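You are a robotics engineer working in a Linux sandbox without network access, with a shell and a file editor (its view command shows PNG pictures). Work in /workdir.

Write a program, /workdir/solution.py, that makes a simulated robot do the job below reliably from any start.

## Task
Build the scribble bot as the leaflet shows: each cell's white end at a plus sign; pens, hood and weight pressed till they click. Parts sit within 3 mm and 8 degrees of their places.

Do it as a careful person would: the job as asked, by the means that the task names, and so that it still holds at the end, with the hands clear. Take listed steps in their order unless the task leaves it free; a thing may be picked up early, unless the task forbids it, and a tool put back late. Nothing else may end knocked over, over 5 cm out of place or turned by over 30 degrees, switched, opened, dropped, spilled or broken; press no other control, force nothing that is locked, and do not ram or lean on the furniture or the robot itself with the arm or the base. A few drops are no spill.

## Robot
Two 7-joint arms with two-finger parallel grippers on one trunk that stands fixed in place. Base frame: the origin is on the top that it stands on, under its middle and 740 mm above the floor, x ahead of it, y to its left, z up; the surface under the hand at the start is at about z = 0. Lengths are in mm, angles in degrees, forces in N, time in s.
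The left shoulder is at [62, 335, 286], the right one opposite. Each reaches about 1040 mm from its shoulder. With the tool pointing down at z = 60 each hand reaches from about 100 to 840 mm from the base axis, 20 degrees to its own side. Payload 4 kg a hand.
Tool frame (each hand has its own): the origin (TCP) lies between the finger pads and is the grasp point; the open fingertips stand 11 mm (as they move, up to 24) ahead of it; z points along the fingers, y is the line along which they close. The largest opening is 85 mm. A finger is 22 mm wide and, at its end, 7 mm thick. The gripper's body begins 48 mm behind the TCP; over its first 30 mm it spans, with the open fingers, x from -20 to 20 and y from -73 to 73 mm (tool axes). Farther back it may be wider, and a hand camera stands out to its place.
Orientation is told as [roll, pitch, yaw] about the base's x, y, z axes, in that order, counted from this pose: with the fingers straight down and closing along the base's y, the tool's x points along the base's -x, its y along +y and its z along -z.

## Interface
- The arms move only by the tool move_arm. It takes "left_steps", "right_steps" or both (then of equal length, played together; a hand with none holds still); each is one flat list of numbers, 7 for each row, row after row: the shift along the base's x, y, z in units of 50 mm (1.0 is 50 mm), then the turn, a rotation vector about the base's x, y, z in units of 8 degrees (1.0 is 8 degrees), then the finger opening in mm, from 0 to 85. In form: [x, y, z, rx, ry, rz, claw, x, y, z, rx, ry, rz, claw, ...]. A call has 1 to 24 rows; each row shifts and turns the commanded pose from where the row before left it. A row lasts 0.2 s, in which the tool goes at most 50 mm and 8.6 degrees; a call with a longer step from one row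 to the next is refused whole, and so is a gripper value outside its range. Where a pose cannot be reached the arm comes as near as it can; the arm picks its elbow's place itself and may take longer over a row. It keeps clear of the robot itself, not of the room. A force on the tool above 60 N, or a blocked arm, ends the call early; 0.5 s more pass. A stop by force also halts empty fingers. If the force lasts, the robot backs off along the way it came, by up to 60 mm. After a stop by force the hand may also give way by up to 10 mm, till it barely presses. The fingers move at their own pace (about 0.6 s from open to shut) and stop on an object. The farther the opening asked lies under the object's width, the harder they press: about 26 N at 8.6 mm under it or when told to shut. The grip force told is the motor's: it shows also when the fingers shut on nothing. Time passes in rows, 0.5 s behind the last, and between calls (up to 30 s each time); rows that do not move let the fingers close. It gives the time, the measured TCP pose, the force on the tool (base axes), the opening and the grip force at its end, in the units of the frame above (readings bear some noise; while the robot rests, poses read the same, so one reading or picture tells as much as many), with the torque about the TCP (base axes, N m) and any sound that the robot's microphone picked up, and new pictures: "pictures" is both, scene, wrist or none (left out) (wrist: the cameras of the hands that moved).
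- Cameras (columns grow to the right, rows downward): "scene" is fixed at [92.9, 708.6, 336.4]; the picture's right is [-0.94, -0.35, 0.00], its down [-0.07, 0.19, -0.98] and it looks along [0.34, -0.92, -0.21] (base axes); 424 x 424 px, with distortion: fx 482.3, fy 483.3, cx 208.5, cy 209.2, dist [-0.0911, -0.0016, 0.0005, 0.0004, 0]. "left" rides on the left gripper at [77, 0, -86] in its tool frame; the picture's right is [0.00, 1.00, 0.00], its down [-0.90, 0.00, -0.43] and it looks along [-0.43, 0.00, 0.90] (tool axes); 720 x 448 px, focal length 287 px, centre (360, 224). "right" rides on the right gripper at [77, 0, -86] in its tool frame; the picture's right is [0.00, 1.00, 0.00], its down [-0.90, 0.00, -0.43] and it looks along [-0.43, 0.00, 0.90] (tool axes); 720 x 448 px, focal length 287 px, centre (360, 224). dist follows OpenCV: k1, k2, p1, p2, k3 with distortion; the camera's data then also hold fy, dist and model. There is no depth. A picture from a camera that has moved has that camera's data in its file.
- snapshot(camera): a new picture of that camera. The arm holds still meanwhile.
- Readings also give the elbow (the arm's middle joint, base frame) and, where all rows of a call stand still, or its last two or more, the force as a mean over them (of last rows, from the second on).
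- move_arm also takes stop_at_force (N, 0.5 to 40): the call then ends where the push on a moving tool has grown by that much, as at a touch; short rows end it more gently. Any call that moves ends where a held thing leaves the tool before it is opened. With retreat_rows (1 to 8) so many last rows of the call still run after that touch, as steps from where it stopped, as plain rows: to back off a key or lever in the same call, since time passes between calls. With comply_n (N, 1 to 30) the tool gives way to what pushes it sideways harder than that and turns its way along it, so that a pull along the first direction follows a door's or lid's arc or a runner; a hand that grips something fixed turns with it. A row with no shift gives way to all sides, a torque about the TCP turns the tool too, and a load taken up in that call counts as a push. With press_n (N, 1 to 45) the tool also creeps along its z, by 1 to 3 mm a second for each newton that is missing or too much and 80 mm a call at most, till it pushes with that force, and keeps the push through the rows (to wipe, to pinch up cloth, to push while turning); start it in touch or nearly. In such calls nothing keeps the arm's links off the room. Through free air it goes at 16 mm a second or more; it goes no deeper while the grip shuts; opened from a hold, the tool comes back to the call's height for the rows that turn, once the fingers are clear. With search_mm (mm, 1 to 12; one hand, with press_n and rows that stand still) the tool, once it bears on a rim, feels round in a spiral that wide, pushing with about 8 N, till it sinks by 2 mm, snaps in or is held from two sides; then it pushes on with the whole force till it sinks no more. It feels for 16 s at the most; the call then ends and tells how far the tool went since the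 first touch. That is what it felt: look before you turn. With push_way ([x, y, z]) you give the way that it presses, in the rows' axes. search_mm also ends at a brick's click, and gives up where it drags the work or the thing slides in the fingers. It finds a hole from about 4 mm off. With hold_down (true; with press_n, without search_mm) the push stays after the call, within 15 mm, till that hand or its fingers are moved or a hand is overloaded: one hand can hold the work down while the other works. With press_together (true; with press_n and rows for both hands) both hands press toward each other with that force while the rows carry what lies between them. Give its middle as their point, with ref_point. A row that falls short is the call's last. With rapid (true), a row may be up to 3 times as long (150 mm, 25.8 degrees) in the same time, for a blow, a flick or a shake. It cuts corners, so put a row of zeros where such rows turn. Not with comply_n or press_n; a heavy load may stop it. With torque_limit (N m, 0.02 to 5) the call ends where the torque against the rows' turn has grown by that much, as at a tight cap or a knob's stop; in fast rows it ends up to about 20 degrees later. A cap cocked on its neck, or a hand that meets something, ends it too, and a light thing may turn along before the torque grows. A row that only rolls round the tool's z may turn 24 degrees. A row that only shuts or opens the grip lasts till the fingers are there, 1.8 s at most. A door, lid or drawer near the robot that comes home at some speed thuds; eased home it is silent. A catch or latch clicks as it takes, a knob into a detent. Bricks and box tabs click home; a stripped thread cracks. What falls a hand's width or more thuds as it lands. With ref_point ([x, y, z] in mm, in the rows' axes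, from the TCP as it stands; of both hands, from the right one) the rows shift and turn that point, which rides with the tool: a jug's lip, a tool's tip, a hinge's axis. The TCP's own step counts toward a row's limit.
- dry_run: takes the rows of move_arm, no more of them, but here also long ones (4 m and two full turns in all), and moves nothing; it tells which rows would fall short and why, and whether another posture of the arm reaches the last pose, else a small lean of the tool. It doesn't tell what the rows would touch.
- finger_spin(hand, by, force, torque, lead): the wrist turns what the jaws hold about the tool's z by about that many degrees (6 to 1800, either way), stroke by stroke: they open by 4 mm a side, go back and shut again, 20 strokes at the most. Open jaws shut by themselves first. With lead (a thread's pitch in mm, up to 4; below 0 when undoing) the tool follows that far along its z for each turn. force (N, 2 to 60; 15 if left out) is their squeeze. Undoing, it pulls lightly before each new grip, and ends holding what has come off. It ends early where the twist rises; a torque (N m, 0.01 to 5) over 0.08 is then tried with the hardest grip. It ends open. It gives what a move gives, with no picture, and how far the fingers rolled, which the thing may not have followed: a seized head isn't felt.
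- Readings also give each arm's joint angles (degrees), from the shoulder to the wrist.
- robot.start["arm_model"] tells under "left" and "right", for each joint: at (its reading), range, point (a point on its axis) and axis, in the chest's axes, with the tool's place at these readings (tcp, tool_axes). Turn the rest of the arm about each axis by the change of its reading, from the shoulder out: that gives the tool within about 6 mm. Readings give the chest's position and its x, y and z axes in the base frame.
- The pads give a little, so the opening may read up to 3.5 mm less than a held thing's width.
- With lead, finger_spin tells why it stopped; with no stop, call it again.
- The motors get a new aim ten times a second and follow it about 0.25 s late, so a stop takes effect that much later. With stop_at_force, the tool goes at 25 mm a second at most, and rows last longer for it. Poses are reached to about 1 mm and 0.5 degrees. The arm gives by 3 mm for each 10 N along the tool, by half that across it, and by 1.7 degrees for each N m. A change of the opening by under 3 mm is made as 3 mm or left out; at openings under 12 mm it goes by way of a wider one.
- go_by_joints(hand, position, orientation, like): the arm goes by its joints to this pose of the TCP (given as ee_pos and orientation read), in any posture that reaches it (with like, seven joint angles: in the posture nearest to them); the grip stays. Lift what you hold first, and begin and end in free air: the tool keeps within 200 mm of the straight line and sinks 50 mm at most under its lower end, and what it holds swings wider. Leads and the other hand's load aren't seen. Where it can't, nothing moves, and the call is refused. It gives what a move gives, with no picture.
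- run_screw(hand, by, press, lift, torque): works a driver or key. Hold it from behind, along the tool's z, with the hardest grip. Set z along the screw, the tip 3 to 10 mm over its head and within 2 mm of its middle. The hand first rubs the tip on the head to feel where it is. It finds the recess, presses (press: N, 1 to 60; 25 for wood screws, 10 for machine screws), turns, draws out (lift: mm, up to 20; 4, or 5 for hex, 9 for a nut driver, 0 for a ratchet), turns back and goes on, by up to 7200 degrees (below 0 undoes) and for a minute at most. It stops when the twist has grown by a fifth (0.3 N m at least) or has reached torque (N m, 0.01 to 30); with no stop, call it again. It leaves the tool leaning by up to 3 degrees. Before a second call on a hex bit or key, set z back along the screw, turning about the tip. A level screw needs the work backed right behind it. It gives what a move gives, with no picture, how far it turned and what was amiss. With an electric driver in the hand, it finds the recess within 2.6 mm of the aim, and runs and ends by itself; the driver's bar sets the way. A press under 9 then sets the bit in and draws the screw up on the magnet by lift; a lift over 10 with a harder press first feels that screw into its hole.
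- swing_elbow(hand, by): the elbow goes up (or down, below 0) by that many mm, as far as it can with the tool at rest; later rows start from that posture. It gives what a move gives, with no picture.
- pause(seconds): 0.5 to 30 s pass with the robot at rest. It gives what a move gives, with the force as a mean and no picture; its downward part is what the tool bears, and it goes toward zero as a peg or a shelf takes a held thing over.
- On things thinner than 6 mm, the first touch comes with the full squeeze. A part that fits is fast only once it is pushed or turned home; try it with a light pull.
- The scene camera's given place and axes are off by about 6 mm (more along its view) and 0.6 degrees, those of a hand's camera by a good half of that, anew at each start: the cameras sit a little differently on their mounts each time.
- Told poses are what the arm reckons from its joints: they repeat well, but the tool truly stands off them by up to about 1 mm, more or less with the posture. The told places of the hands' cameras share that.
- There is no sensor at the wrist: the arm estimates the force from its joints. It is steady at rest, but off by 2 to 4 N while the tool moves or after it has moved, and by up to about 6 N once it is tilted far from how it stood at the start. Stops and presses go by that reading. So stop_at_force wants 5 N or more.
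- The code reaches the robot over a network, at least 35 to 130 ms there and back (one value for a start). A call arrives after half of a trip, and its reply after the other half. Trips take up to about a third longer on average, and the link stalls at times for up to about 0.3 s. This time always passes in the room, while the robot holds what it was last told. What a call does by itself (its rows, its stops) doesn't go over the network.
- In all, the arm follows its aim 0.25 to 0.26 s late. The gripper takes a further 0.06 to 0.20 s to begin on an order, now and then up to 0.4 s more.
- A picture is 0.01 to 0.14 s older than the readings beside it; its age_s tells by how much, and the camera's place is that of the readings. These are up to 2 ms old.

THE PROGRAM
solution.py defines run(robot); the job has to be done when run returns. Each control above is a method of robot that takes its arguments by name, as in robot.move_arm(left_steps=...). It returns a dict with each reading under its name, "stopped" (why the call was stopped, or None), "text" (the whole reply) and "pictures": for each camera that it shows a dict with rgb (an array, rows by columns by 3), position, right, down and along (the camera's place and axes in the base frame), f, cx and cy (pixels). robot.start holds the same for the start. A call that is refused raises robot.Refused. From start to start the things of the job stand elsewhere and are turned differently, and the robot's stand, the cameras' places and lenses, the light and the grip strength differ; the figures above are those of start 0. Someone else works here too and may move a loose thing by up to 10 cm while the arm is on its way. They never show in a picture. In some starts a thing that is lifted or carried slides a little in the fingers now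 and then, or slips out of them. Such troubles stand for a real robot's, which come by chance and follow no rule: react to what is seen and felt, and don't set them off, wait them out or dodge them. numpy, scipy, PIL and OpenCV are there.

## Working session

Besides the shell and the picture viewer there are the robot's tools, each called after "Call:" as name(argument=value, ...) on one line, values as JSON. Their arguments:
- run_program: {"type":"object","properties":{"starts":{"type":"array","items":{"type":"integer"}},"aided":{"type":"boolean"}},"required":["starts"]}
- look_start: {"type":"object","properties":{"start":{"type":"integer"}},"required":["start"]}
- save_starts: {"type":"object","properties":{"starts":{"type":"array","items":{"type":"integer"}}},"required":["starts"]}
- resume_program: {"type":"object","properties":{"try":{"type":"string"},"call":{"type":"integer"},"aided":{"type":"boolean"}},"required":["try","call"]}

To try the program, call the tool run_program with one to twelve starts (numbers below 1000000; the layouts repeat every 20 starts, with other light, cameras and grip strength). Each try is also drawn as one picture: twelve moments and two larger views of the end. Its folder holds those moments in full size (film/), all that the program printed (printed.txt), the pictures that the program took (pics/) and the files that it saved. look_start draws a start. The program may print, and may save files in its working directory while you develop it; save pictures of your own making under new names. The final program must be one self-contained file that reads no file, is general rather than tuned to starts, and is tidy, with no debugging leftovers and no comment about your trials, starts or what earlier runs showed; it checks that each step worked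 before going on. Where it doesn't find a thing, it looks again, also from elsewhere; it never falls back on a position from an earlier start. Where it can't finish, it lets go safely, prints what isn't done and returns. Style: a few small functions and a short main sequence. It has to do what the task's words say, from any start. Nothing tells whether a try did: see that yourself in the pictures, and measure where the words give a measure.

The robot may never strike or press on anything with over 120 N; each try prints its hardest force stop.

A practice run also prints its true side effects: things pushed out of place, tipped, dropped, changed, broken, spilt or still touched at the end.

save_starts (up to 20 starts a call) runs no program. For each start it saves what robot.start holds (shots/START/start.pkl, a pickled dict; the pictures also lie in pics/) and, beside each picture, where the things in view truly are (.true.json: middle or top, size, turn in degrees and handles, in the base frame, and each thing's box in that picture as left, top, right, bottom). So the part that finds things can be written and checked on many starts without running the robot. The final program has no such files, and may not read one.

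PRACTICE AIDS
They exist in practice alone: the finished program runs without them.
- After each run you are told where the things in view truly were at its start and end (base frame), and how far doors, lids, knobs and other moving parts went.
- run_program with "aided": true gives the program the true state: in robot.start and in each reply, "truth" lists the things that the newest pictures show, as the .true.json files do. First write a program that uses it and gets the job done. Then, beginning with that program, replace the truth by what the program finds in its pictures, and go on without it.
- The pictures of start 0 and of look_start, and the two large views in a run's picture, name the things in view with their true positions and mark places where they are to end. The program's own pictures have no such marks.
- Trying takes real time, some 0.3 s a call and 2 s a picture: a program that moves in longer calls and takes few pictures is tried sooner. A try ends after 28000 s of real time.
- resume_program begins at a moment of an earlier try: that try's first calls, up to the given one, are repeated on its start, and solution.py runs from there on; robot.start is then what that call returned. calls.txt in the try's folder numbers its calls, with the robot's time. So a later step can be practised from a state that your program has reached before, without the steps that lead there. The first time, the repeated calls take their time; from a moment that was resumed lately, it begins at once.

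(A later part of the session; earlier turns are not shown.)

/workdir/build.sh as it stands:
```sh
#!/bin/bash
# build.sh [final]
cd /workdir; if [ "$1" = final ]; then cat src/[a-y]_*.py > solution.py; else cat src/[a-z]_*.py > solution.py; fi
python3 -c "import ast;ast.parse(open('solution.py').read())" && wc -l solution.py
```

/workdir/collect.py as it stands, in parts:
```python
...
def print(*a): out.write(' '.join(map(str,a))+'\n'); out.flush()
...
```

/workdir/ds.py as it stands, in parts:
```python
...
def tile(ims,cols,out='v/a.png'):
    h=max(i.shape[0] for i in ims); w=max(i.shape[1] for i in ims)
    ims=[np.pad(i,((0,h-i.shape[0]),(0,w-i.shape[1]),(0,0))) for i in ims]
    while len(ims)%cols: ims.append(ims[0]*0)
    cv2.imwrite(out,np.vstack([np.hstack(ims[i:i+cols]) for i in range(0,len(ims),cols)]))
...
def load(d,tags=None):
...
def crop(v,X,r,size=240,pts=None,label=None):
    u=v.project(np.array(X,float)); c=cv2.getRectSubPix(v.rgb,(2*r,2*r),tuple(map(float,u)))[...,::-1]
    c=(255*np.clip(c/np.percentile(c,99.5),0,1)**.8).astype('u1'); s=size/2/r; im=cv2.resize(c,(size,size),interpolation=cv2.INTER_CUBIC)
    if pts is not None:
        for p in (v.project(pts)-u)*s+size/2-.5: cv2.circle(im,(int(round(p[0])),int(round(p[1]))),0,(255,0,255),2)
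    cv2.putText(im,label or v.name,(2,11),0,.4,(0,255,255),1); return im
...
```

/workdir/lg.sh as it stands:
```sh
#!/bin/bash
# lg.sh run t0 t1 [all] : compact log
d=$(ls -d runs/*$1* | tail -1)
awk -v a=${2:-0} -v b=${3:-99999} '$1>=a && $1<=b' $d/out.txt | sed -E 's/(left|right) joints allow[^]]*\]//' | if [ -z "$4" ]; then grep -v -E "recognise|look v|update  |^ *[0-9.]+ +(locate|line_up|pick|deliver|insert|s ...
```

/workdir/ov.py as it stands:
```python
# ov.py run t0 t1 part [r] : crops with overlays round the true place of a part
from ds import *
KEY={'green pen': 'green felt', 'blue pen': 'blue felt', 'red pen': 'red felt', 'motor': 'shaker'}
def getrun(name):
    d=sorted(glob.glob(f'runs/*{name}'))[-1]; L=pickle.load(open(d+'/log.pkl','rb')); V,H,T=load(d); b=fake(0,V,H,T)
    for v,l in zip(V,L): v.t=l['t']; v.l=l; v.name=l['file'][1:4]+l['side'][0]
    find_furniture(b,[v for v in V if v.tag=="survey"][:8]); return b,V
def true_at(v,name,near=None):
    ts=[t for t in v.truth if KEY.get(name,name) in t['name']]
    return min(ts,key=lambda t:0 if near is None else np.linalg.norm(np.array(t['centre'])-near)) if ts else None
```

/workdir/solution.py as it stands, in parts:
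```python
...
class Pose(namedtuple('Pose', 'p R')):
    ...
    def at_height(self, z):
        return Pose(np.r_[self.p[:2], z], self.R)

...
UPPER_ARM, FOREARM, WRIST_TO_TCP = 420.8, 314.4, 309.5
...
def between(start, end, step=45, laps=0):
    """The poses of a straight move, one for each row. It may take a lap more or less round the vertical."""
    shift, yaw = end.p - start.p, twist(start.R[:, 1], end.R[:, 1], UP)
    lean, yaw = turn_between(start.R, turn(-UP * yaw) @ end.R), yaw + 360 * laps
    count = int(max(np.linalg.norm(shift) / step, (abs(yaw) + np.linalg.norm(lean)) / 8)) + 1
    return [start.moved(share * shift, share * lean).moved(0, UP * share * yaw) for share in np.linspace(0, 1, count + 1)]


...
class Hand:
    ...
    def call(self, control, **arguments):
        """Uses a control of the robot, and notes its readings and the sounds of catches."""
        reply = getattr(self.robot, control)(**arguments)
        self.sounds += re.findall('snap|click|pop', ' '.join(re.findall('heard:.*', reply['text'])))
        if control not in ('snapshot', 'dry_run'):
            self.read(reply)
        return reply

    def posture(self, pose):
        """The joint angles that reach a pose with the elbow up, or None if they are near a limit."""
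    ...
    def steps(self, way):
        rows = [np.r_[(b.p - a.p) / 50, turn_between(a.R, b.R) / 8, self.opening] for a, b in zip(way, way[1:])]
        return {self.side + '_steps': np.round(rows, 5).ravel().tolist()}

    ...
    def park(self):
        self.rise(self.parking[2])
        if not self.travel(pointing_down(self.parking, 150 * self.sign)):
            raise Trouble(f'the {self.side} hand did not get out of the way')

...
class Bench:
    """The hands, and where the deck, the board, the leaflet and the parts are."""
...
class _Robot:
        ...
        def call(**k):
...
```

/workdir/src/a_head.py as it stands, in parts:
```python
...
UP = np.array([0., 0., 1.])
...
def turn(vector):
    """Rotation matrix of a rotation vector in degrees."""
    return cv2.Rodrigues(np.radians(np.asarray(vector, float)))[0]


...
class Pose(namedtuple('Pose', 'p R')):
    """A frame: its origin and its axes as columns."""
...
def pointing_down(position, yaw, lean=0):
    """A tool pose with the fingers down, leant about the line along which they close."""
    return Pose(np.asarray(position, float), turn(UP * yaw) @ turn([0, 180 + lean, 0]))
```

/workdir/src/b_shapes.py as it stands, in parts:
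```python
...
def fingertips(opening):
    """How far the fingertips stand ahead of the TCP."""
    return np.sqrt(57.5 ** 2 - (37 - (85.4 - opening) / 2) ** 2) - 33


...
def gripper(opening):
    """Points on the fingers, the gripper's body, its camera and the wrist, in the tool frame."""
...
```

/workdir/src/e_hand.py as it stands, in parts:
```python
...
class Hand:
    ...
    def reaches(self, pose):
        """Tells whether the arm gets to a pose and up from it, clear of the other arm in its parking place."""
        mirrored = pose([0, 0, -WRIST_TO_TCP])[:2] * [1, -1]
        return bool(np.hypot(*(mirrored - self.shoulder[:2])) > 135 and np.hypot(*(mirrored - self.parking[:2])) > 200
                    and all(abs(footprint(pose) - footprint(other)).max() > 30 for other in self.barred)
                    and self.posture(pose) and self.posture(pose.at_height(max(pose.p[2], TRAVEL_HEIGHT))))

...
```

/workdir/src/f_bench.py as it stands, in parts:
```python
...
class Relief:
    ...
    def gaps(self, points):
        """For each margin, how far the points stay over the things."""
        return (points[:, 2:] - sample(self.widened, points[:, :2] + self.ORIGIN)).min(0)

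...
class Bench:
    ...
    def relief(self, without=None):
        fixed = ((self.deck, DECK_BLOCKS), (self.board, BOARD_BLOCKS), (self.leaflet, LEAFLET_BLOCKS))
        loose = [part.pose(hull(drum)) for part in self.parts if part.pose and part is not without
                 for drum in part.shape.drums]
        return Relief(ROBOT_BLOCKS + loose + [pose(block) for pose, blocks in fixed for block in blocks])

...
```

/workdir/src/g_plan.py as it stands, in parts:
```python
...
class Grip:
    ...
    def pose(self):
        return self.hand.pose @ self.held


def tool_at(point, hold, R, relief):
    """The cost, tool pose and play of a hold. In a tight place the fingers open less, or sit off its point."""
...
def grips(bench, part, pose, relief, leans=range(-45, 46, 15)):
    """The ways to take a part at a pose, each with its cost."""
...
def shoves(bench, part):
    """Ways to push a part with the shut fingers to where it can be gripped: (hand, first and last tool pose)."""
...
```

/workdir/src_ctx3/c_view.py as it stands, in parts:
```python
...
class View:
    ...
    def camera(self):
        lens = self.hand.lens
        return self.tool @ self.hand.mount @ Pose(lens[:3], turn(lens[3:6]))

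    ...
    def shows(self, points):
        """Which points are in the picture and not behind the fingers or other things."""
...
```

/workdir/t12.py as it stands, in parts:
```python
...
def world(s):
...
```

```bash
cd /workdir && ./lg.sh 016_start3 170 420 | cut -c1-200 | head -14; ./lg.sh 016_start8 470 560 | cut -c1-200 | head -12; cat > t21.py <<'EOF'
from ov import *
ims=[]
b,V=getrun('016_start3'); ims+=[crop(v,[357,374,19],130,300) for v in V[-3:-1]]
b,V=getrun('016_start8'); W=[v for v in V if v.t>1200 and v.shows(np.array([[376,101,38.]]))[0]]; W.sort(key=lambda v:np.linalg.norm(v.camera().p-[376,101,38]))
ims+=[crop(v,[376,101,38],110,300) for v in W[:3]]
b,V=getrun('016_start12'); ims+=[crop(v,[330,0,40],140,300) for v in V[0:3]]
tile(ims[:8],4)
EOF
python3 t21.py
```

```text
 193.2 find_furniture  <[330. 100.9 -0. ] ax[0 0 100] hx-0> <[507.5 135.1 0. ] ax[0 0 100] hx-1> 
 193.2 update -> True cell <[319. 325.6 18.9] ax[-44 -90 0] hx-26> TRUTH[319.0, 324.0, 19.0] yaw-116.0 tilt0 err[0. 1.6 -0.1] 
 193.2 update -> True cell <[257.6 179.7 18.9] ax[-84 -54 0] hx-58> TRUTH[257.0, 178.0, 19.0] yaw-148.0 tilt0 err[0.6 1.7 -0.1] 
 193.2 update -> True motor <[436.5 59.6 36.3] ax[0 0 100] hx-9> TRUTH[437.0, 59.0, 41.0] yaw121.0 tilt0 err[-0.5 0.6 -0.3] 
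 193.2 update -> True hood <[264.1 -3. 28.5] ax[0 0 100] hx-22> TRUTH[264.0, -4.0, 29.0] yaw-169.0 tilt0 err[0.1 1. -0.5] 
 193.2 update -> True green pen <[385.2 255.2 57. ] ax[0 0 100] hx-15> TRUTH[385.0, 255.0, 57.0] yaw-90.0 tilt0 err[0.2 0.2 0. ] 
 193.2 update -> True blue pen <[384.4 310.3 57. ] ax[0 0 100] hx-15> TRUTH[385.0, 310.0, 57.0] yaw-90.0 tilt0 err[-0.6 0.3 0. ] 
 193.2 update -> True red pen <[384.7 365.4 57. ] ax[0 0 100] hx-15> TRUTH[385.0, 365.0, 57.0] yaw-90.0 tilt0 err[-0.3 0.4 0. ] 
 193.2 update -> True weight <[291.9 -143.4 18. ] ax[0 0 100] hx174> TRUTH[292.0, -144.0, 18.0] yaw173.0 tilt0 err[-0.1 0.6 0. ] 
 233.7 update -> True cell <[319.4 324.9 18.9] ax[-44 -90 0] hx-26> TRUTH[319.0, 324.0, 19.0] yaw-116.0 tilt0 err[0.4 0.9 -0.1] 
 233.7 plan -> [G(right cell w14 held<[-0.3 0. 21.2] ax[-97 0 -26] hx90>) Goal(board 10 <[407.9 -147.1 18.9] ax[100 0 0] hx90>)] 
 250.4 lastlook <[319.1 324.9 18.9] ax[-44 -90 0] hx-26> d [-0.4 -0. -0. ] 0.73
 253.6 #126 m r [316.6 319.8 38.8] F [0. -0.7 -1.1] w 22.90 stop_at_force: 8 
 254.7 pick -> False 
 475.8 update -> True cell <[237.8 144.1 19. ] ax[99 -11 0] hx84> TRUTH[239.0, 144.0, 19.0] yaw-7.0 tilt10 err[-1.2 0.1 -0. ] 
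 475.8 plan -> [G(right cell w14 held<[0. 0. 20.] ax[-100 0 0] hx90>) Goal(seat 0 <[314.1 31.3 69. ] ax[1 -100 0] hx1>)] 
 496.6 lastlook <[237.4 144.7 19. ] ax[99 -12 0] hx83> d [-0.4 0.5 0. ] 0.86
 499.6 #271 m r [237. 144.5 39. ] F [-0.8 1.2 0.9] w 22.70 stop_at_force: 8 
 500.8 pick -> False 
 530.8 update -> True cell <[243.6 91.1 18.9] ax[8 100 0] hx175> TRUTH[243.0, 92.0, 19.0] yaw81.0 tilt51 err[0.6 -0.9 -0.1] 
```

View /workdir/v/a.png

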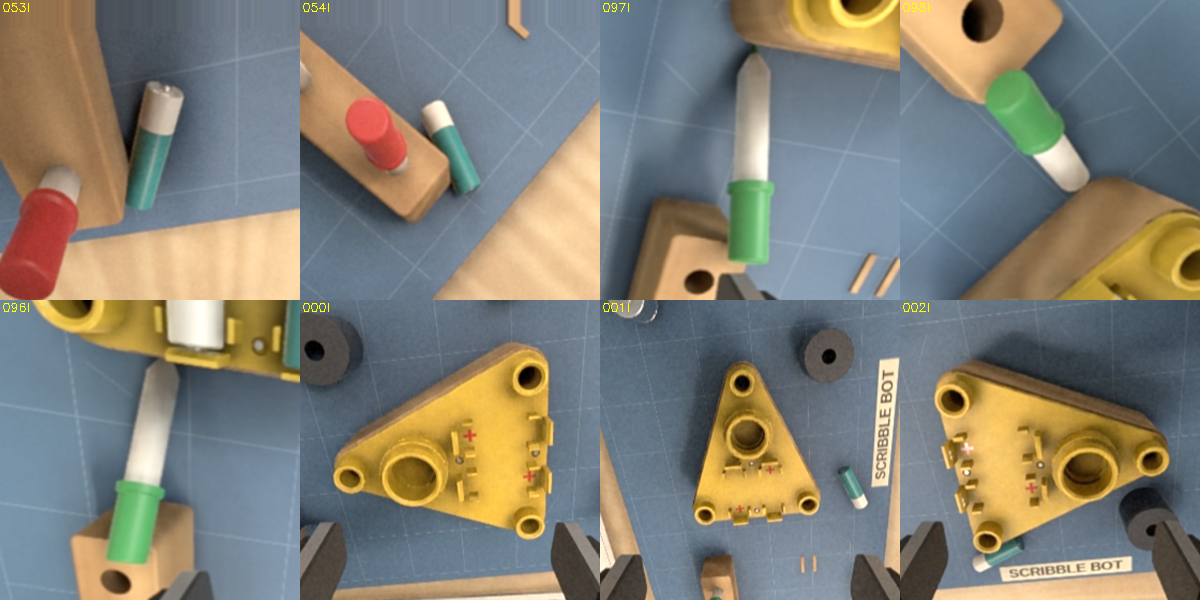

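```bash
cd /workdir && ./lg.sh 016_start3 256 420 | cut -c1-200 | head -8; cat > t27.py <<'EOF'
from t12 import *
b=world(3); p=b.parts[0]; b.parts[1].pose=None
p.pose=Pose(np.array([357,374,19.]),turn(UP*-114)@turn([0,90,0])); rel=b.relief(p)
print(len(list(grips(b,p,p.pose,rel))), next(shoves(b,p),None))
hold=p.holds[1]
for yaw in (-24,156):
  for lean in (-30,-15,0,15,30):
    R=pointing_down(UP,yaw,lean).R; c,t,pl=tool_at(p.pose(hold.point),hold,R,rel); t0=Pose(p.pose.p+R@[0,0,4.5-fingertips(49.5)],R)
    print(yaw,lean,c,rel.gaps(t0(gripper(54))),[bool(h.reaches(t0)) for h in b.hands])
EOF
python3 t27.py
```

```text
 297.4 update -> True cell <[357.3 375.3 18.9] ax[-42 -91 0] hx-25> TRUTH[357.0, 374.0, 19.0] yaw-114.0 tilt30 err[0.3 1.3 -0.1] 
 344.9 update -> True cell <[356.9 375.1 18.9] ax[-41 -91 0] hx-24> TRUTH[357.0, 374.0, 19.0] yaw-114.0 tilt30 err[-0.1 1.1 -0.1] 
 344.9 plan -> [None None] 
 344.9 shove cell
 344.9 shove  
 387.3 update -> True cell <[356.9 375.2 18.9] ax[-40 -92 0] hx-24> TRUTH[357.0, 374.0, 19.0] yaw-114.0 tilt30 err[-0.1 1.2 -0.1] 
 387.3 plan -> [None None] 
 387.3 shove cell
0 None
-24 -30 6.665273846561919 [ -1.67  -1.67  -1.67 -30.04] [False, False]
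-24 -15 0.0 [  0.62   0.62   0.62 -35.69] [False, False]
-24 0 17.5 [  3.34 -17.95 -17.95 -30.78] [False, False]
-24 15 inf [-25.33 -25.33 -25.33 -31.65] [True, False]
-24 30 inf [-43.91 -43.91 -43.91 -43.91] [False, False]
156 -30 inf [-43.91 -43.91 -43.91 -43.91] [True, False]
156 -15 inf [-25.33 -25.33 -25.33 -31.65] [True, False]
156 0 17.5 [  3.34 -17.95 -17.95 -30.78] [False, False]
156 15 0.0 [  0.62   0.62   0.62 -35.69] [False, False]
156 30 6.665273846561919 [ -1.67  -1.67  -1.67 -30.04] [False, False]
```

```bash
cd /workdir && python3 -c "
import pickle;s=pickle.load(open('shots/1/start.pkl','rb'));print(s['arm_model']['left']['range'])"; ./build.sh final >/dev/null; cat >> solution.py <<'EOF'

def run(robot):
    import pickle
    b = Bench(robot); rng = np.random.default_rng(0); out = []
    for h in b.hands[::-1]: h.park()
    for h in b.hands:
        n = 0
        while n < 170:
            x, y = rng.uniform(110, 420), h.sign * rng.uniform(60, 450)
            pose = pointing_down([x, y, 38], rng.uniform(0, 360), rng.choice([0, 0, 15, -15, 30, -30, 45, -45]))
            above = pose.at_height(260); w = pose([0, 0, -WRIST_TO_TCP]) - h.shoulder
            if h.posture(pose) or not h.posture(above) or np.linalg.norm(w) < 235 or np.linalg.norm(w) > 500: continue
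            n += 1; angles = Rotation.from_matrix(above.R @ turn([0, 180, 0])).as_euler('xyz', degrees=True)
            try: r = h.call('go_by_joints', hand=h.side, position=above.p.tolist(), orientation=angles.tolist(), like=[float(j) for j in h.posture(above)])
            except robot.Refused as e: out.append((h.side, tuple(pose), None, str(e))); continue
            h.aim = above
            out.append((h.side, tuple(pose), r[h.side + '_joint angles'], h.call('dry_run', **h.steps(between(above, pose)))['text']))
        h.park()
    pickle.dump(out, open('reach.pkl', 'wb'))
EOF
```

```text
[[-175.0, 175.0], [-126.0, 126.0], [-175.0, 175.0], [2.0, 145.0], [-175.0, 175.0], [-117.0, 117.0], [-175.0, 175.0]]
```

Call:
run_program(starts=[1], aided=true)

```text
start 1: the program ran to its end; ended at 2709 s after 686 calls; force stops 0; side effects: none; picture: runs/017_start1/film.png
truly, at the start (base frame, mm): round cell middle [304.0, 255.0, 20.0], turned 168.0 degrees; round cell middle [263.0, 121.0, 19.0], turned 175.0 degrees; shaker motor middle [320.0, 151.0, 41.0], turned -25.0 degrees; red felt pen middle [385.0, 265.0, 57.0], turned -90.0 degrees; blue felt pen middle [385.0, 210.0, 57.0], turned -90.0 degrees; green felt pen middle [385.0, 155.0, 57.0], turned -90.0 degrees; motor hood middle [415.0, -298.0, 29.0], turned -144.0 degrees; wobble weight middle [216.0, -24.0, 18.0], turned -2.0 degrees; bot deck middle [330.0, -7.0, 71.0], turned -90.0 degrees; blue project board middle [330.0, 0.0, 31.0], turned -90.0 degrees; bot leaflet middle [595.0, -7.0, 133.0], turned -89.0 degrees; green club t-shirt middle [619.0, 410.0, 35.0], its own corners (two of the hem, then the upper outer ends) [[538.0, 415.0, 2.0], [614.0, 433.0, 1.0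], [635.0, 312.0, 1.0], [558.0, 483.0, 3.0]], the middle of its top edge [711.0, 358.0, 2.0], 17% lying open
truly, at the end (base frame, mm): round cell middle [304.0, 255.0, 20.0], turned 168.0 degrees; round cell middle [263.0, 121.0, 19.0], turned 175.0 degrees; shaker motor middle [320.0, 151.0, 41.0], turned -25.0 degrees; red felt pen middle [385.0, 265.0, 57.0], turned -90.0 degrees; blue felt pen middle [385.0, 210.0, 57.0], turned -90.0 degrees; green felt pen middle [385.0, 155.0, 57.0], turned -90.0 degrees; motor hood middle [415.0, -298.0, 29.0], turned -144.0 degrees; wobble weight middle [216.0, -24.0, 18.0], turned -2.0 degrees; blue club t-shirt middle [620.0, -412.0, 37.0], its own corners (two of the hem, then the upper outer ends) [[632.0, -480.0, 2.0], [602.0, -435.0, 2.0], [610.0, -302.0, 1.0], [683.0, -426.0, 5.0]], the middle of its top edge [627.0, -375.0, 56.0], 17% lying open; green club t-shirt middle [619.0, 410.0, 35.0], its own corners (two of the hem, then the upper outer ends) [[538.0, 415.0, 2.0], [614.0, 433.0, 1.0], [635.0, 312.0, 1.0], [558.0, 483.0, 3.0]], the middle of its top edge [711.0, 358.0, 2.0], 17% lying open
```

```bash
cd /workdir && ls && cat build.sh && wc -l src/*
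```

```text
build.sh
cal0.pkl
collect.py
crops.py
dev0.py
ds.py
ed.py
geo.py
inh.py
lg.sh
mo.py
mont.py
o1.txt
o2.txt
out.txt
ov.py
pics
pr.sh
probe.py
res7.pkl
runs
shots
solution.py
src
src_ctx3
src_old_hand.py
start0
t1.py
t10.py
t11.py
t12.py
t13.py
t14.py
t15.py
t16.py
t17.py
t18.py
t19.py
t2.py
t20.py
t21.py
t22.py
t23.py
t24.py
t25.py
t26.py
t27.py
t3.py
t4.py
t5.py
t6.py
t7.py
t8.py
t9.py
tab.py
v
#!/bin/bash
# build.sh [final]
cd /workdir; if [ "$1" = final ]; then cat src/[a-y]_*.py > solution.py; else cat src/[a-z]_*.py > solution.py; fi
python3 -c "import ast;ast.parse(open('solution.py').read())" && wc -l solution.py
   93 src/a_head.py
  158 src/b_shapes.py
   86 src/c_view.py
  115 src/d_fit.py
  149 src/e_hand.py
  212 src/f_bench.py
  118 src/g_plan.py
  206 src/h_steps.py
  107 src/z_debug.py
 1244 total
```

```bash
cd /workdir && cat src/a_head.py src/b_shapes.py src/c_view.py
```

```text
"""Builds the scribble bot: cells, motor, hood, pens and weight, in the leaflet's order.

Parts are found by colour and measured by fitting their shapes to the hand cameras' pictures.
Lengths are in mm, angles in degrees, forces in N; poses are in the robot's base frame.
"""
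import re
from collections import namedtuple
from copy import copy
from functools import lru_cache
from itertools import islice, product
from operator import itemgetter

import cv2
import numpy as np
from scipy.optimize import least_squares
from scipy.spatial.transform import Rotation

UP = np.array([0., 0., 1.])


class Trouble(Exception):
    """A step did not work."""


# ---------------------------------------------------------------- geometry

def unit(v):
    return v / (np.linalg.norm(v, axis=-1, keepdims=True) + 1e-9)


def turn(vector):
    """Rotation matrix of a rotation vector in degrees."""
    return cv2.Rodrigues(np.radians(np.asarray(vector, float)))[0]


def heading(v):
    return np.degrees(np.arctan2(v[1], v[0]))


def turn_between(a, b):
    """The rotation vector in degrees that takes axes a to axes b."""
    return Rotation.from_matrix(b @ a.T).as_rotvec(degrees=True)


def angle(a, b):
    return np.degrees(np.arccos(np.clip(unit(a) @ unit(b), -1, 1)))


def twist(a, b, axis):
    """The turn about an axis that takes direction a nearest to direction b."""
    return np.degrees(np.arctan2(np.cross(a, b) @ axis, a @ b - (a @ axis) * (b @ axis)))


def swing(a, b):
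    """The shortest rotation that takes direction a to direction b."""
    return turn(unit(np.cross(a, b) + [1e-7, 0, 0]) * angle(a, b))


class Pose(namedtuple('Pose', 'p R')):
    """A frame: its origin and its axes as columns."""

    def __call__(self, points):
        return np.asarray(points, float) @ self.R.T + self.p

    def __matmul__(self, other):
        return Pose(self(other.p), self.R @ other.R)

    def inverse(self):
        return Pose(-self.p @ self.R, self.R.T)

    def moved(self, shift, rotation=(0, 0, 0)):
        return Pose(self.p + shift, turn(rotation) @ self.R)

    def spun(self, degrees):
        return Pose(self.p, self.R @ turn(UP * degrees))

    def at_height(self, z):
        return Pose(np.r_[self.p[:2], z], self.R)

    @property
    def axis(self):
        return self.R[:, 2]


def level(x, y, z=0, yaw=0):
    return Pose(np.array([x, y, z], float), turn(UP * yaw))


def pointing_down(position, yaw, lean=0):
    """A tool pose with the fingers down, leant about the line along which they close."""
    return Pose(np.asarray(position, float), turn(UP * yaw) @ turn([0, 180 + lean, 0]))


# ---------------------------------------------------------------- shapes

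Drum = namedtuple('Drum', 'radius low high colour x y', defaults=(None, 0, 0))  # along z; a rim if it has no height
Shape = namedtuple('Shape', 'drums corners', defaults=((),))


def circle(radius, spacing):
    """Unit vectors round the z axis, about so far apart on that radius."""
    angles = np.linspace(0, 2 * np.pi, int(2 * np.pi * radius / spacing) + 4, endpoint=False)
    return np.c_[np.cos(angles), np.sin(angles), 0 * angles]


def disc(x, y, radius, z, spacing=3):
    return circle(radius, spacing) * radius + [x, y, z]


def slab(x, y, half_x, half_y, z):
    return np.array([(x + a * half_x, y + b * half_y, z) for a, b in ((-1, -1), (1, -1), (1, 1), (-1, 1))], float)


def lines(corners, spacing):
    """Points along the sides of a polygon."""
    return np.vstack([np.linspace(a, b, int(np.linalg.norm(b - a) / spacing) + 1, endpoint=False)
                      for a, b in zip(corners, np.roll(corners, -1, 0))])


def hull(drum):
    return np.vstack([disc(drum.x, drum.y, drum.radius, z) for z in (drum.low, drum.high)])


def skin(shape):
    return np.vstack([hull(drum) for drum in shape.drums])


def lowest(shape, R):
    """How far a shape reaches under its origin when it is turned by R."""
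    return -(skin(shape) @ R[2]).min()


def hidden(shape, points, eye):
    """Which points a shape's drums hide from an eye, all in the shape's frame."""
    ray, result = eye - points + 1e-6, np.zeros(len(points), bool)
    for drum in shape.drums:
        if drum.high > drum.low:
            ends = np.sort((np.array([[drum.low + 0.2], [drum.high - 0.2]]) - points[:, 2]) / ray[:, 2], axis=0)
            offset = points[:, :2] - [drum.x, drum.y]
            nearest = -(offset * ray[:, :2]).sum(1) / (ray[:, :2] ** 2).sum(1)
            along = np.clip(nearest, np.maximum(ends[0], 0), ends[1])
            result |= (ends[1] > 0) & (np.hypot(*(offset + along[:, None] * ray[:, :2]).T) < drum.radius - 0.1)
    return result


def outline(shape, eye, spacing=2):
    """Points on the edges of a shape that an eye in its frame sees, and the edges' directions."""
    if not shape.drums:
        points = lines(shape.corners, 15)
        directions = np.roll(points, -1, 0) - points
        return points + directions / 2, unit(directions)
    pieces = []
    for drum in shape.drums:
        ring, middle = circle(drum.radius, spacing), np.array([drum.x, drum.y, 0])
        pieces += [(middle + ring * drum.radius + UP * z, np.cross(UP, ring)) for z in {drum.low, drum.high}]
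        toward = (eye - middle) * [1, 1, 0]
        spread = np.degrees(np.arccos(min(1, drum.radius / np.linalg.norm(toward))))
        heights = np.arange(drum.low + spacing / 2, drum.high, spacing)[:, None] * UP
        pieces += [(middle + turn(UP * side) @ unit(toward) * drum.radius + heights, 0 * heights + UP)
                   for side in (-spread, spread)]
    points, directions = map(np.vstack, zip(*pieces))
    seen = ~hidden(shape, points, eye)
    return points[seen], directions[seen]


def fingertips(opening):
    """How far the fingertips stand ahead of the TCP."""
    return np.sqrt(57.5 ** 2 - (37 - (85.4 - opening) / 2) ** 2) - 33


@lru_cache
def gripper(opening):
    """Points on the fingers, the gripper's body, its camera and the wrist, in the tool frame."""
    tip, half, knuckle = fingertips(opening), opening / 2, 62 + 0.13 * opening
    fingers = [(0, 11, half + 7), (6, 11, half + 13), (26, 13.5, half + 13), (38, 13.5, half + 13), (45, 14, half + 30),
               (60, 20, half + 34), (77, 20, (half + 38 + knuckle) / 2), (95, 20, knuckle), (110, 20, knuckle)]
    slabs = [slab(0, side * (half + outer) / 2, wide, (outer - half) / 2, tip - back)
             for back, wide, outer in fingers for side in (-1, 1)]
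    slabs += [slab(0, 0, 20, 40, -48), slab(70, 0, 25, 22, -75), slab(75, 0, 30, 22, -110), slab(-40, 0, 20, 25, -85)]
    return np.vstack([lines(corners, 6) for corners in slabs] + [disc(0, 0, 46, z, 12) for z in range(-80, -330, -40)])


# ---------------------------------------------------------------- the kit

CELL = Shape([Drum(7, -24.7, 11, 'teal'), Drum(7, 11, 24.7, 'white')])
MOTOR = Shape([Drum(13.8, -18.7, 18.7, 'steel'), Drum(5, 18.7, 20.7), Drum(1.1, 20.7, 33.2), Drum(4, -24.3, -18.7)])
HOOD = Shape([Drum(20.3, -16.5, 16.5, 'black'), Drum(18.3, -16.5, -16.5),
              *[Drum(5.5, 16.5, 16.5)] * 3])  # the hole counts thrice, as it tells the ends apart
WEIGHT = Shape([Drum(6.7, -6, 6, 'orange', -9), Drum(7.4, -6, 6, 'brass', 9), Drum(4, -6, 2, 'orange', -0.5),
                Drum(1.5, -6, -6, x=-9)])
PENS = {colour: Shape([Drum(6.6, 15.7, 44.7, colour), Drum(8, 12, 15.7), Drum(6, -33, 12), Drum(1, -45, -33)])
        for colour in ('green', 'blue', 'red')}

# The deck and the board share their origin, which lies on the table; x points away from the robot.
SOCKETS = {'green': (0, -62), 'blue': (48, 48.5), 'red': (-48, 48.5)}
CUP, BAYS, BAY_Y = (0, -22), (16, -16), 32.2
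DECK = Shape([Drum(radius, 73.5, 73.5, None, *place) for place in SOCKETS.values() for radius in (5.9, 9.5)]
             + [Drum(radius, 83.5, 83.5, None, *CUP) for radius in (13.9, 17.3)])
BOARD = Shape([], slab(0, 0, 150, 320, 12))
LEAFLET = Shape([], np.array([(0, -210, 2), (148, -210, 265), (148, 210, 265), (0, 210, 2)], float))
GROUNDS = (0, 12, 62.5)  # the tops of the table, the board and the deck's plate

# What the hand has to keep clear of, as the tops of convex blocks.
DECK_BLOCKS = ([np.vstack([disc(*place, 14, 62.5) for place in SOCKETS.values()]), disc(*CUP, 20.5, 83.5)]
               + [disc(*place, 9.5, 73.5) for place in SOCKETS.values()]
               + [slab(x, BAY_Y + y, 11, 7, 74) for x in BAYS for y in (-22.5, 22.5)])
BOARD_BLOCKS = ([BOARD.corners, slab(55, 210, 16, 76, 54), disc(55, -160, 20, 25)]
                + [slab(x, y, 2.5, 12, 15) for x in (-62.5, -47.5) for y in (160, 255)]
                + [disc(290, y, 108, 78) for y in (-410, 410)])
LEAFLET_BLOCKS = [slab(100 + x / 2, 0, 100 - x / 2, 210, 1.8 * x + 3) for x in range(148)]
ROBOT_BLOCKS = [disc(0, 0, 70, 500), disc(60, 330, 50, 330), disc(60, -330, 50, 330)]

# A hold: the point between the pads, the width there, how far the fingertips pass that point,
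# and the line along which they close (None: any line across the part's axis).
Hold = namedtuple('Hold', 'point width depth line', defaults=(None,))


class Part:
    """A part of the kit, and what is known of it."""

    def __init__(self, name, shape, holds, tilts, rests, seat, entry, lean=25, straddle=None):
        self.name, self.shape, self.holds = name, shape, holds
        self.tilts = tilts  # how it may be found: turns about its x
        self.rests = rests  # those in which it may be set down
        self.seat, self.entry = seat, entry  # its place on the deck, and how far it sinks to get there
        self.lean = lean  # how far the tool may lean as it seats it
        self.straddle = straddle  # if it has to click: the opening of the fingers that press on it
        self.round = all(drum.x == 0 for drum in shape.drums)
        self.pose, self.seated, self.clicked = None, False, False

    def done(self):
        return self.seated and (self.clicked or self.straddle is None)


def kit(plus_ends):
    """The parts in the leaflet's order. plus_ends tells for each bay which way along y its plus sign lies."""
    cell_holds = [Hold((0, 0, 0), 14, 4.5), Hold((0, 0, 0), 49.5, 4.5, (0, 0, 1))]
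    motor_holds = [Hold((0, 0, 10), 27.6, 8), Hold((0, 0, 0), 37.4, -6.5, (0, 0, 1))]
    hood_holds = [Hold((0, 0, 4), 40.6, 10), Hold((0, 0, 0), 33, -6, (0, 0, 1))]
    weight_holds = [Hold((-9, 0, 0), 13.5, 4.5, (0, 1, 0)), *(Hold((0.3, 0, 0), 31.5, 4.5, (1, y, 0)) for y in (0, 0.35, -0.35))]
    pen_holds = [Hold((0, 0, 32), 13.5, 11), Hold((0, 0, -3), 12, 4.5), Hold((0, 0, -22), 12, 4.5)]
    return [
        *(Part('cell', CELL, cell_holds, (0, 90, 180), (90,), level(x, BAY_Y, 69).moved(0, (-90 * end, 0, 0)), 14, lean=9)
          for x, end in zip(BAYS, plus_ends)),
        Part('motor', MOTOR, motor_holds, (0, 25, 90), (0, 90), level(*CUP, 86.8), 21),
        Part('hood', HOOD, hood_holds, (0, 25, 90, 155, 180), (0, 90), level(*CUP, 92.5), 44, straddle=16),
        *(Part(colour + ' pen', PENS[colour], pen_holds, (0, 90), (90,), level(*place, 59), 60, lean=50, straddle=0)
          for colour, place in SOCKETS.items()),
        Part('weight', WEIGHT, weight_holds, (0, 90, 180, 270), (0, 90, 270), level(CUP[0], CUP[1] - 9, 118, -90), 8, straddle=0)]


# ---------------------------------------------------------------- pictures

# Ranges of log(red / green), log(blue / green) and log brightness, counted from the board's blue.
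COLOURS = {
    'board': ((-0.08, 0.08), (-0.08, 0.06), (-1, 1)), 'yellow': ((0.3, 0.6), (-1.7, -0.85), (-1, 2)),
    'teal': ((-0.8, -0.17), (-0.3, -0.15), (-1, 2)), 'white': ((0.2, 0.31), (-0.32, -0.2), (0.3, 2)),
    'steel': ((0.17, 0.27), (-0.27, -0.16), (-0.1, 2)), 'black': ((0.19, 0.3), (-0.26, -0.15), (-3, -0.3)),
    'orange': ((0.66, 1.2), (-1.3, -0.55), (-1, 2)), 'brass': ((0.28, 0.46), (-0.8, -0.55), (-1, 2)),
    'green': ((-0.7, -0.22), (-1, -0.52), (-1, 2)), 'blue': ((-0.45, 0.08), (0.2, 0.6), (-1, 2)),
    'red': ((0.8, 1.7), (-0.45, -0.12), (-1, 2))}


def sample(image, pixels):
    """An image's values at pixel positions of any shape; zero outside it."""
    flat = np.asarray(pixels, np.float32).reshape(-1, 2)
    padded = np.resize(flat, (len(flat) // 500 + 1, 500, 2))
    values = cv2.remap(image, padded, None, cv2.INTER_LINEAR).reshape(-1, *image.shape[2:])
    return values[:len(flat)].reshape(np.shape(pixels)[:-1] + image.shape[2:])


def blurred(image, sigma):
    return cv2.GaussianBlur(image.astype(np.float32), (0, 0), sigma)


class View:
    """A picture of a hand's camera, with the hand's pose and the things that may stand in the way."""

    def __init__(self, hand, picture):
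        self.hand, self.tool, self.width, self.screens = hand, hand.pose, min(hand.width, 85), []
        self.focal, self.centre = picture['f'], np.array([picture['cx'], picture['cy']])
        self.rgb = blurred(picture['rgb'], 0.6)
        red, green, blue = np.log(self.rgb + 4).transpose(2, 0, 1)
        self.tones = np.dstack([red - green, blue - green, (red + green + blue) / 3])
        dx, dy = (cv2.Sobel(np.log(self.rgb + 15), -1, *order, scale=1 / 8) for order in ((1, 0), (0, 1)))
        energy = (dx ** 2 + dy ** 2).sum(2, keepdims=True)
        self.faint = np.sqrt(0.03 ** 2 + 4 * np.median(energy))  # the contrast of a barely visible edge
        doubled = np.dstack([(dx ** 2 - dy ** 2).sum(2), 2 * (dx * dy).sum(2)])  # cosine and sine of twice its angle
        self.grain = blurred(doubled / (energy + self.faint ** 2), 0.8)

    def camera(self):
        lens = self.hand.lens
        return self.tool @ self.hand.mount @ Pose(lens[:3], turn(lens[3:6]))

    def project(self, points):
        seen = self.camera().inverse()(points)
        return seen[..., :2] / np.maximum(seen[..., 2:], 1) * self.focal * (1 + self.hand.lens[6] / 100) + self.centre

    def shows(self, points):
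        """Which points are in the picture and not behind the fingers or other things."""
        eye, local = self.hand.mount.p, self.tool.inverse()(points)
        share = np.minimum(1, (fingertips(self.width) - eye[2]) / np.maximum(local[:, 2] - eye[2], 1e-3))
        passing = eye + share[:, None] * (local - eye)
        shown = (passing[:, 0] > 13) | ((abs(passing[:, 1]) < self.width / 2 + 2) & (passing[:, 0] > -45))
        for shape, pose in self.screens:
            shown &= ~hidden(shape, pose.inverse()(points), pose.inverse()(self.camera().p))
        return shown & (abs(self.project(points) - self.centre) < self.centre - 4).all(1)

    def likeness(self, colour, pixels):
        """How much some pixels have a colour, 0 to 1."""
        tones = sample(self.tones, pixels) - self.hand.board_tone
        excess = (tones - np.clip(tones, *np.transpose(COLOURS[colour]))) / [0.05, 0.05, 0.25]
        return np.exp(-(excess ** 2).sum(-1))

    def trace(self, shape, pose):
        """The visible edges of a shape: points in its frame, their pixels and the normals there."""
        points, directions = outline(shape, pose.inverse()(self.camera().p))
        shown = self.shows(pose(points))
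        pixels, ahead = self.project(pose([points[shown], (points + 0.1 * directions)[shown]]))
        return points[shown], pixels, unit(ahead - pixels)[:, ::-1] * [1, -1]

    def edges(self, shape, pose, reach):
        """Where the picture has an edge near each point of a shape's outline, and how distinct it is."""
        points, pixels, normals = self.trace(shape, pose)
        offsets = np.arange(-reach - 0.75, reach + 0.8, 0.25)
        across = pixels[:, None] + offsets[:, None] * normals[:, None]
        profile = np.mean([sample(self.rgb, across + k * normals[:, None, ::-1] * [1, -1]) for k in (-1, 0, 1)], 0)
        slope = np.linalg.norm(profile[:, 4:] - profile[:, :-4], axis=2)
        before, here, after = slope[:, :-2], slope[:, 1:-1], slope[:, 2:]
        contrast = here / (profile[:, 3:-3].mean(2) + 15)
        clarity = contrast ** 2 / (contrast ** 2 + self.faint ** 2) * (here >= np.maximum(before, after))
        best = np.arange(len(points)), np.argmax(clarity * contrast ** 0.3 * np.exp(-(offsets[3:-3] / reach) ** 2), 1)
        between = ((before - after) / (before - 2 * here + after - 1e-6))[best] / 8
        found = pixels + (offsets[3:-3][best[1]] + np.clip(between, -0.2, 0.2))[:, None] * normals
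        return self, points, found, normals, clarity[best]
```

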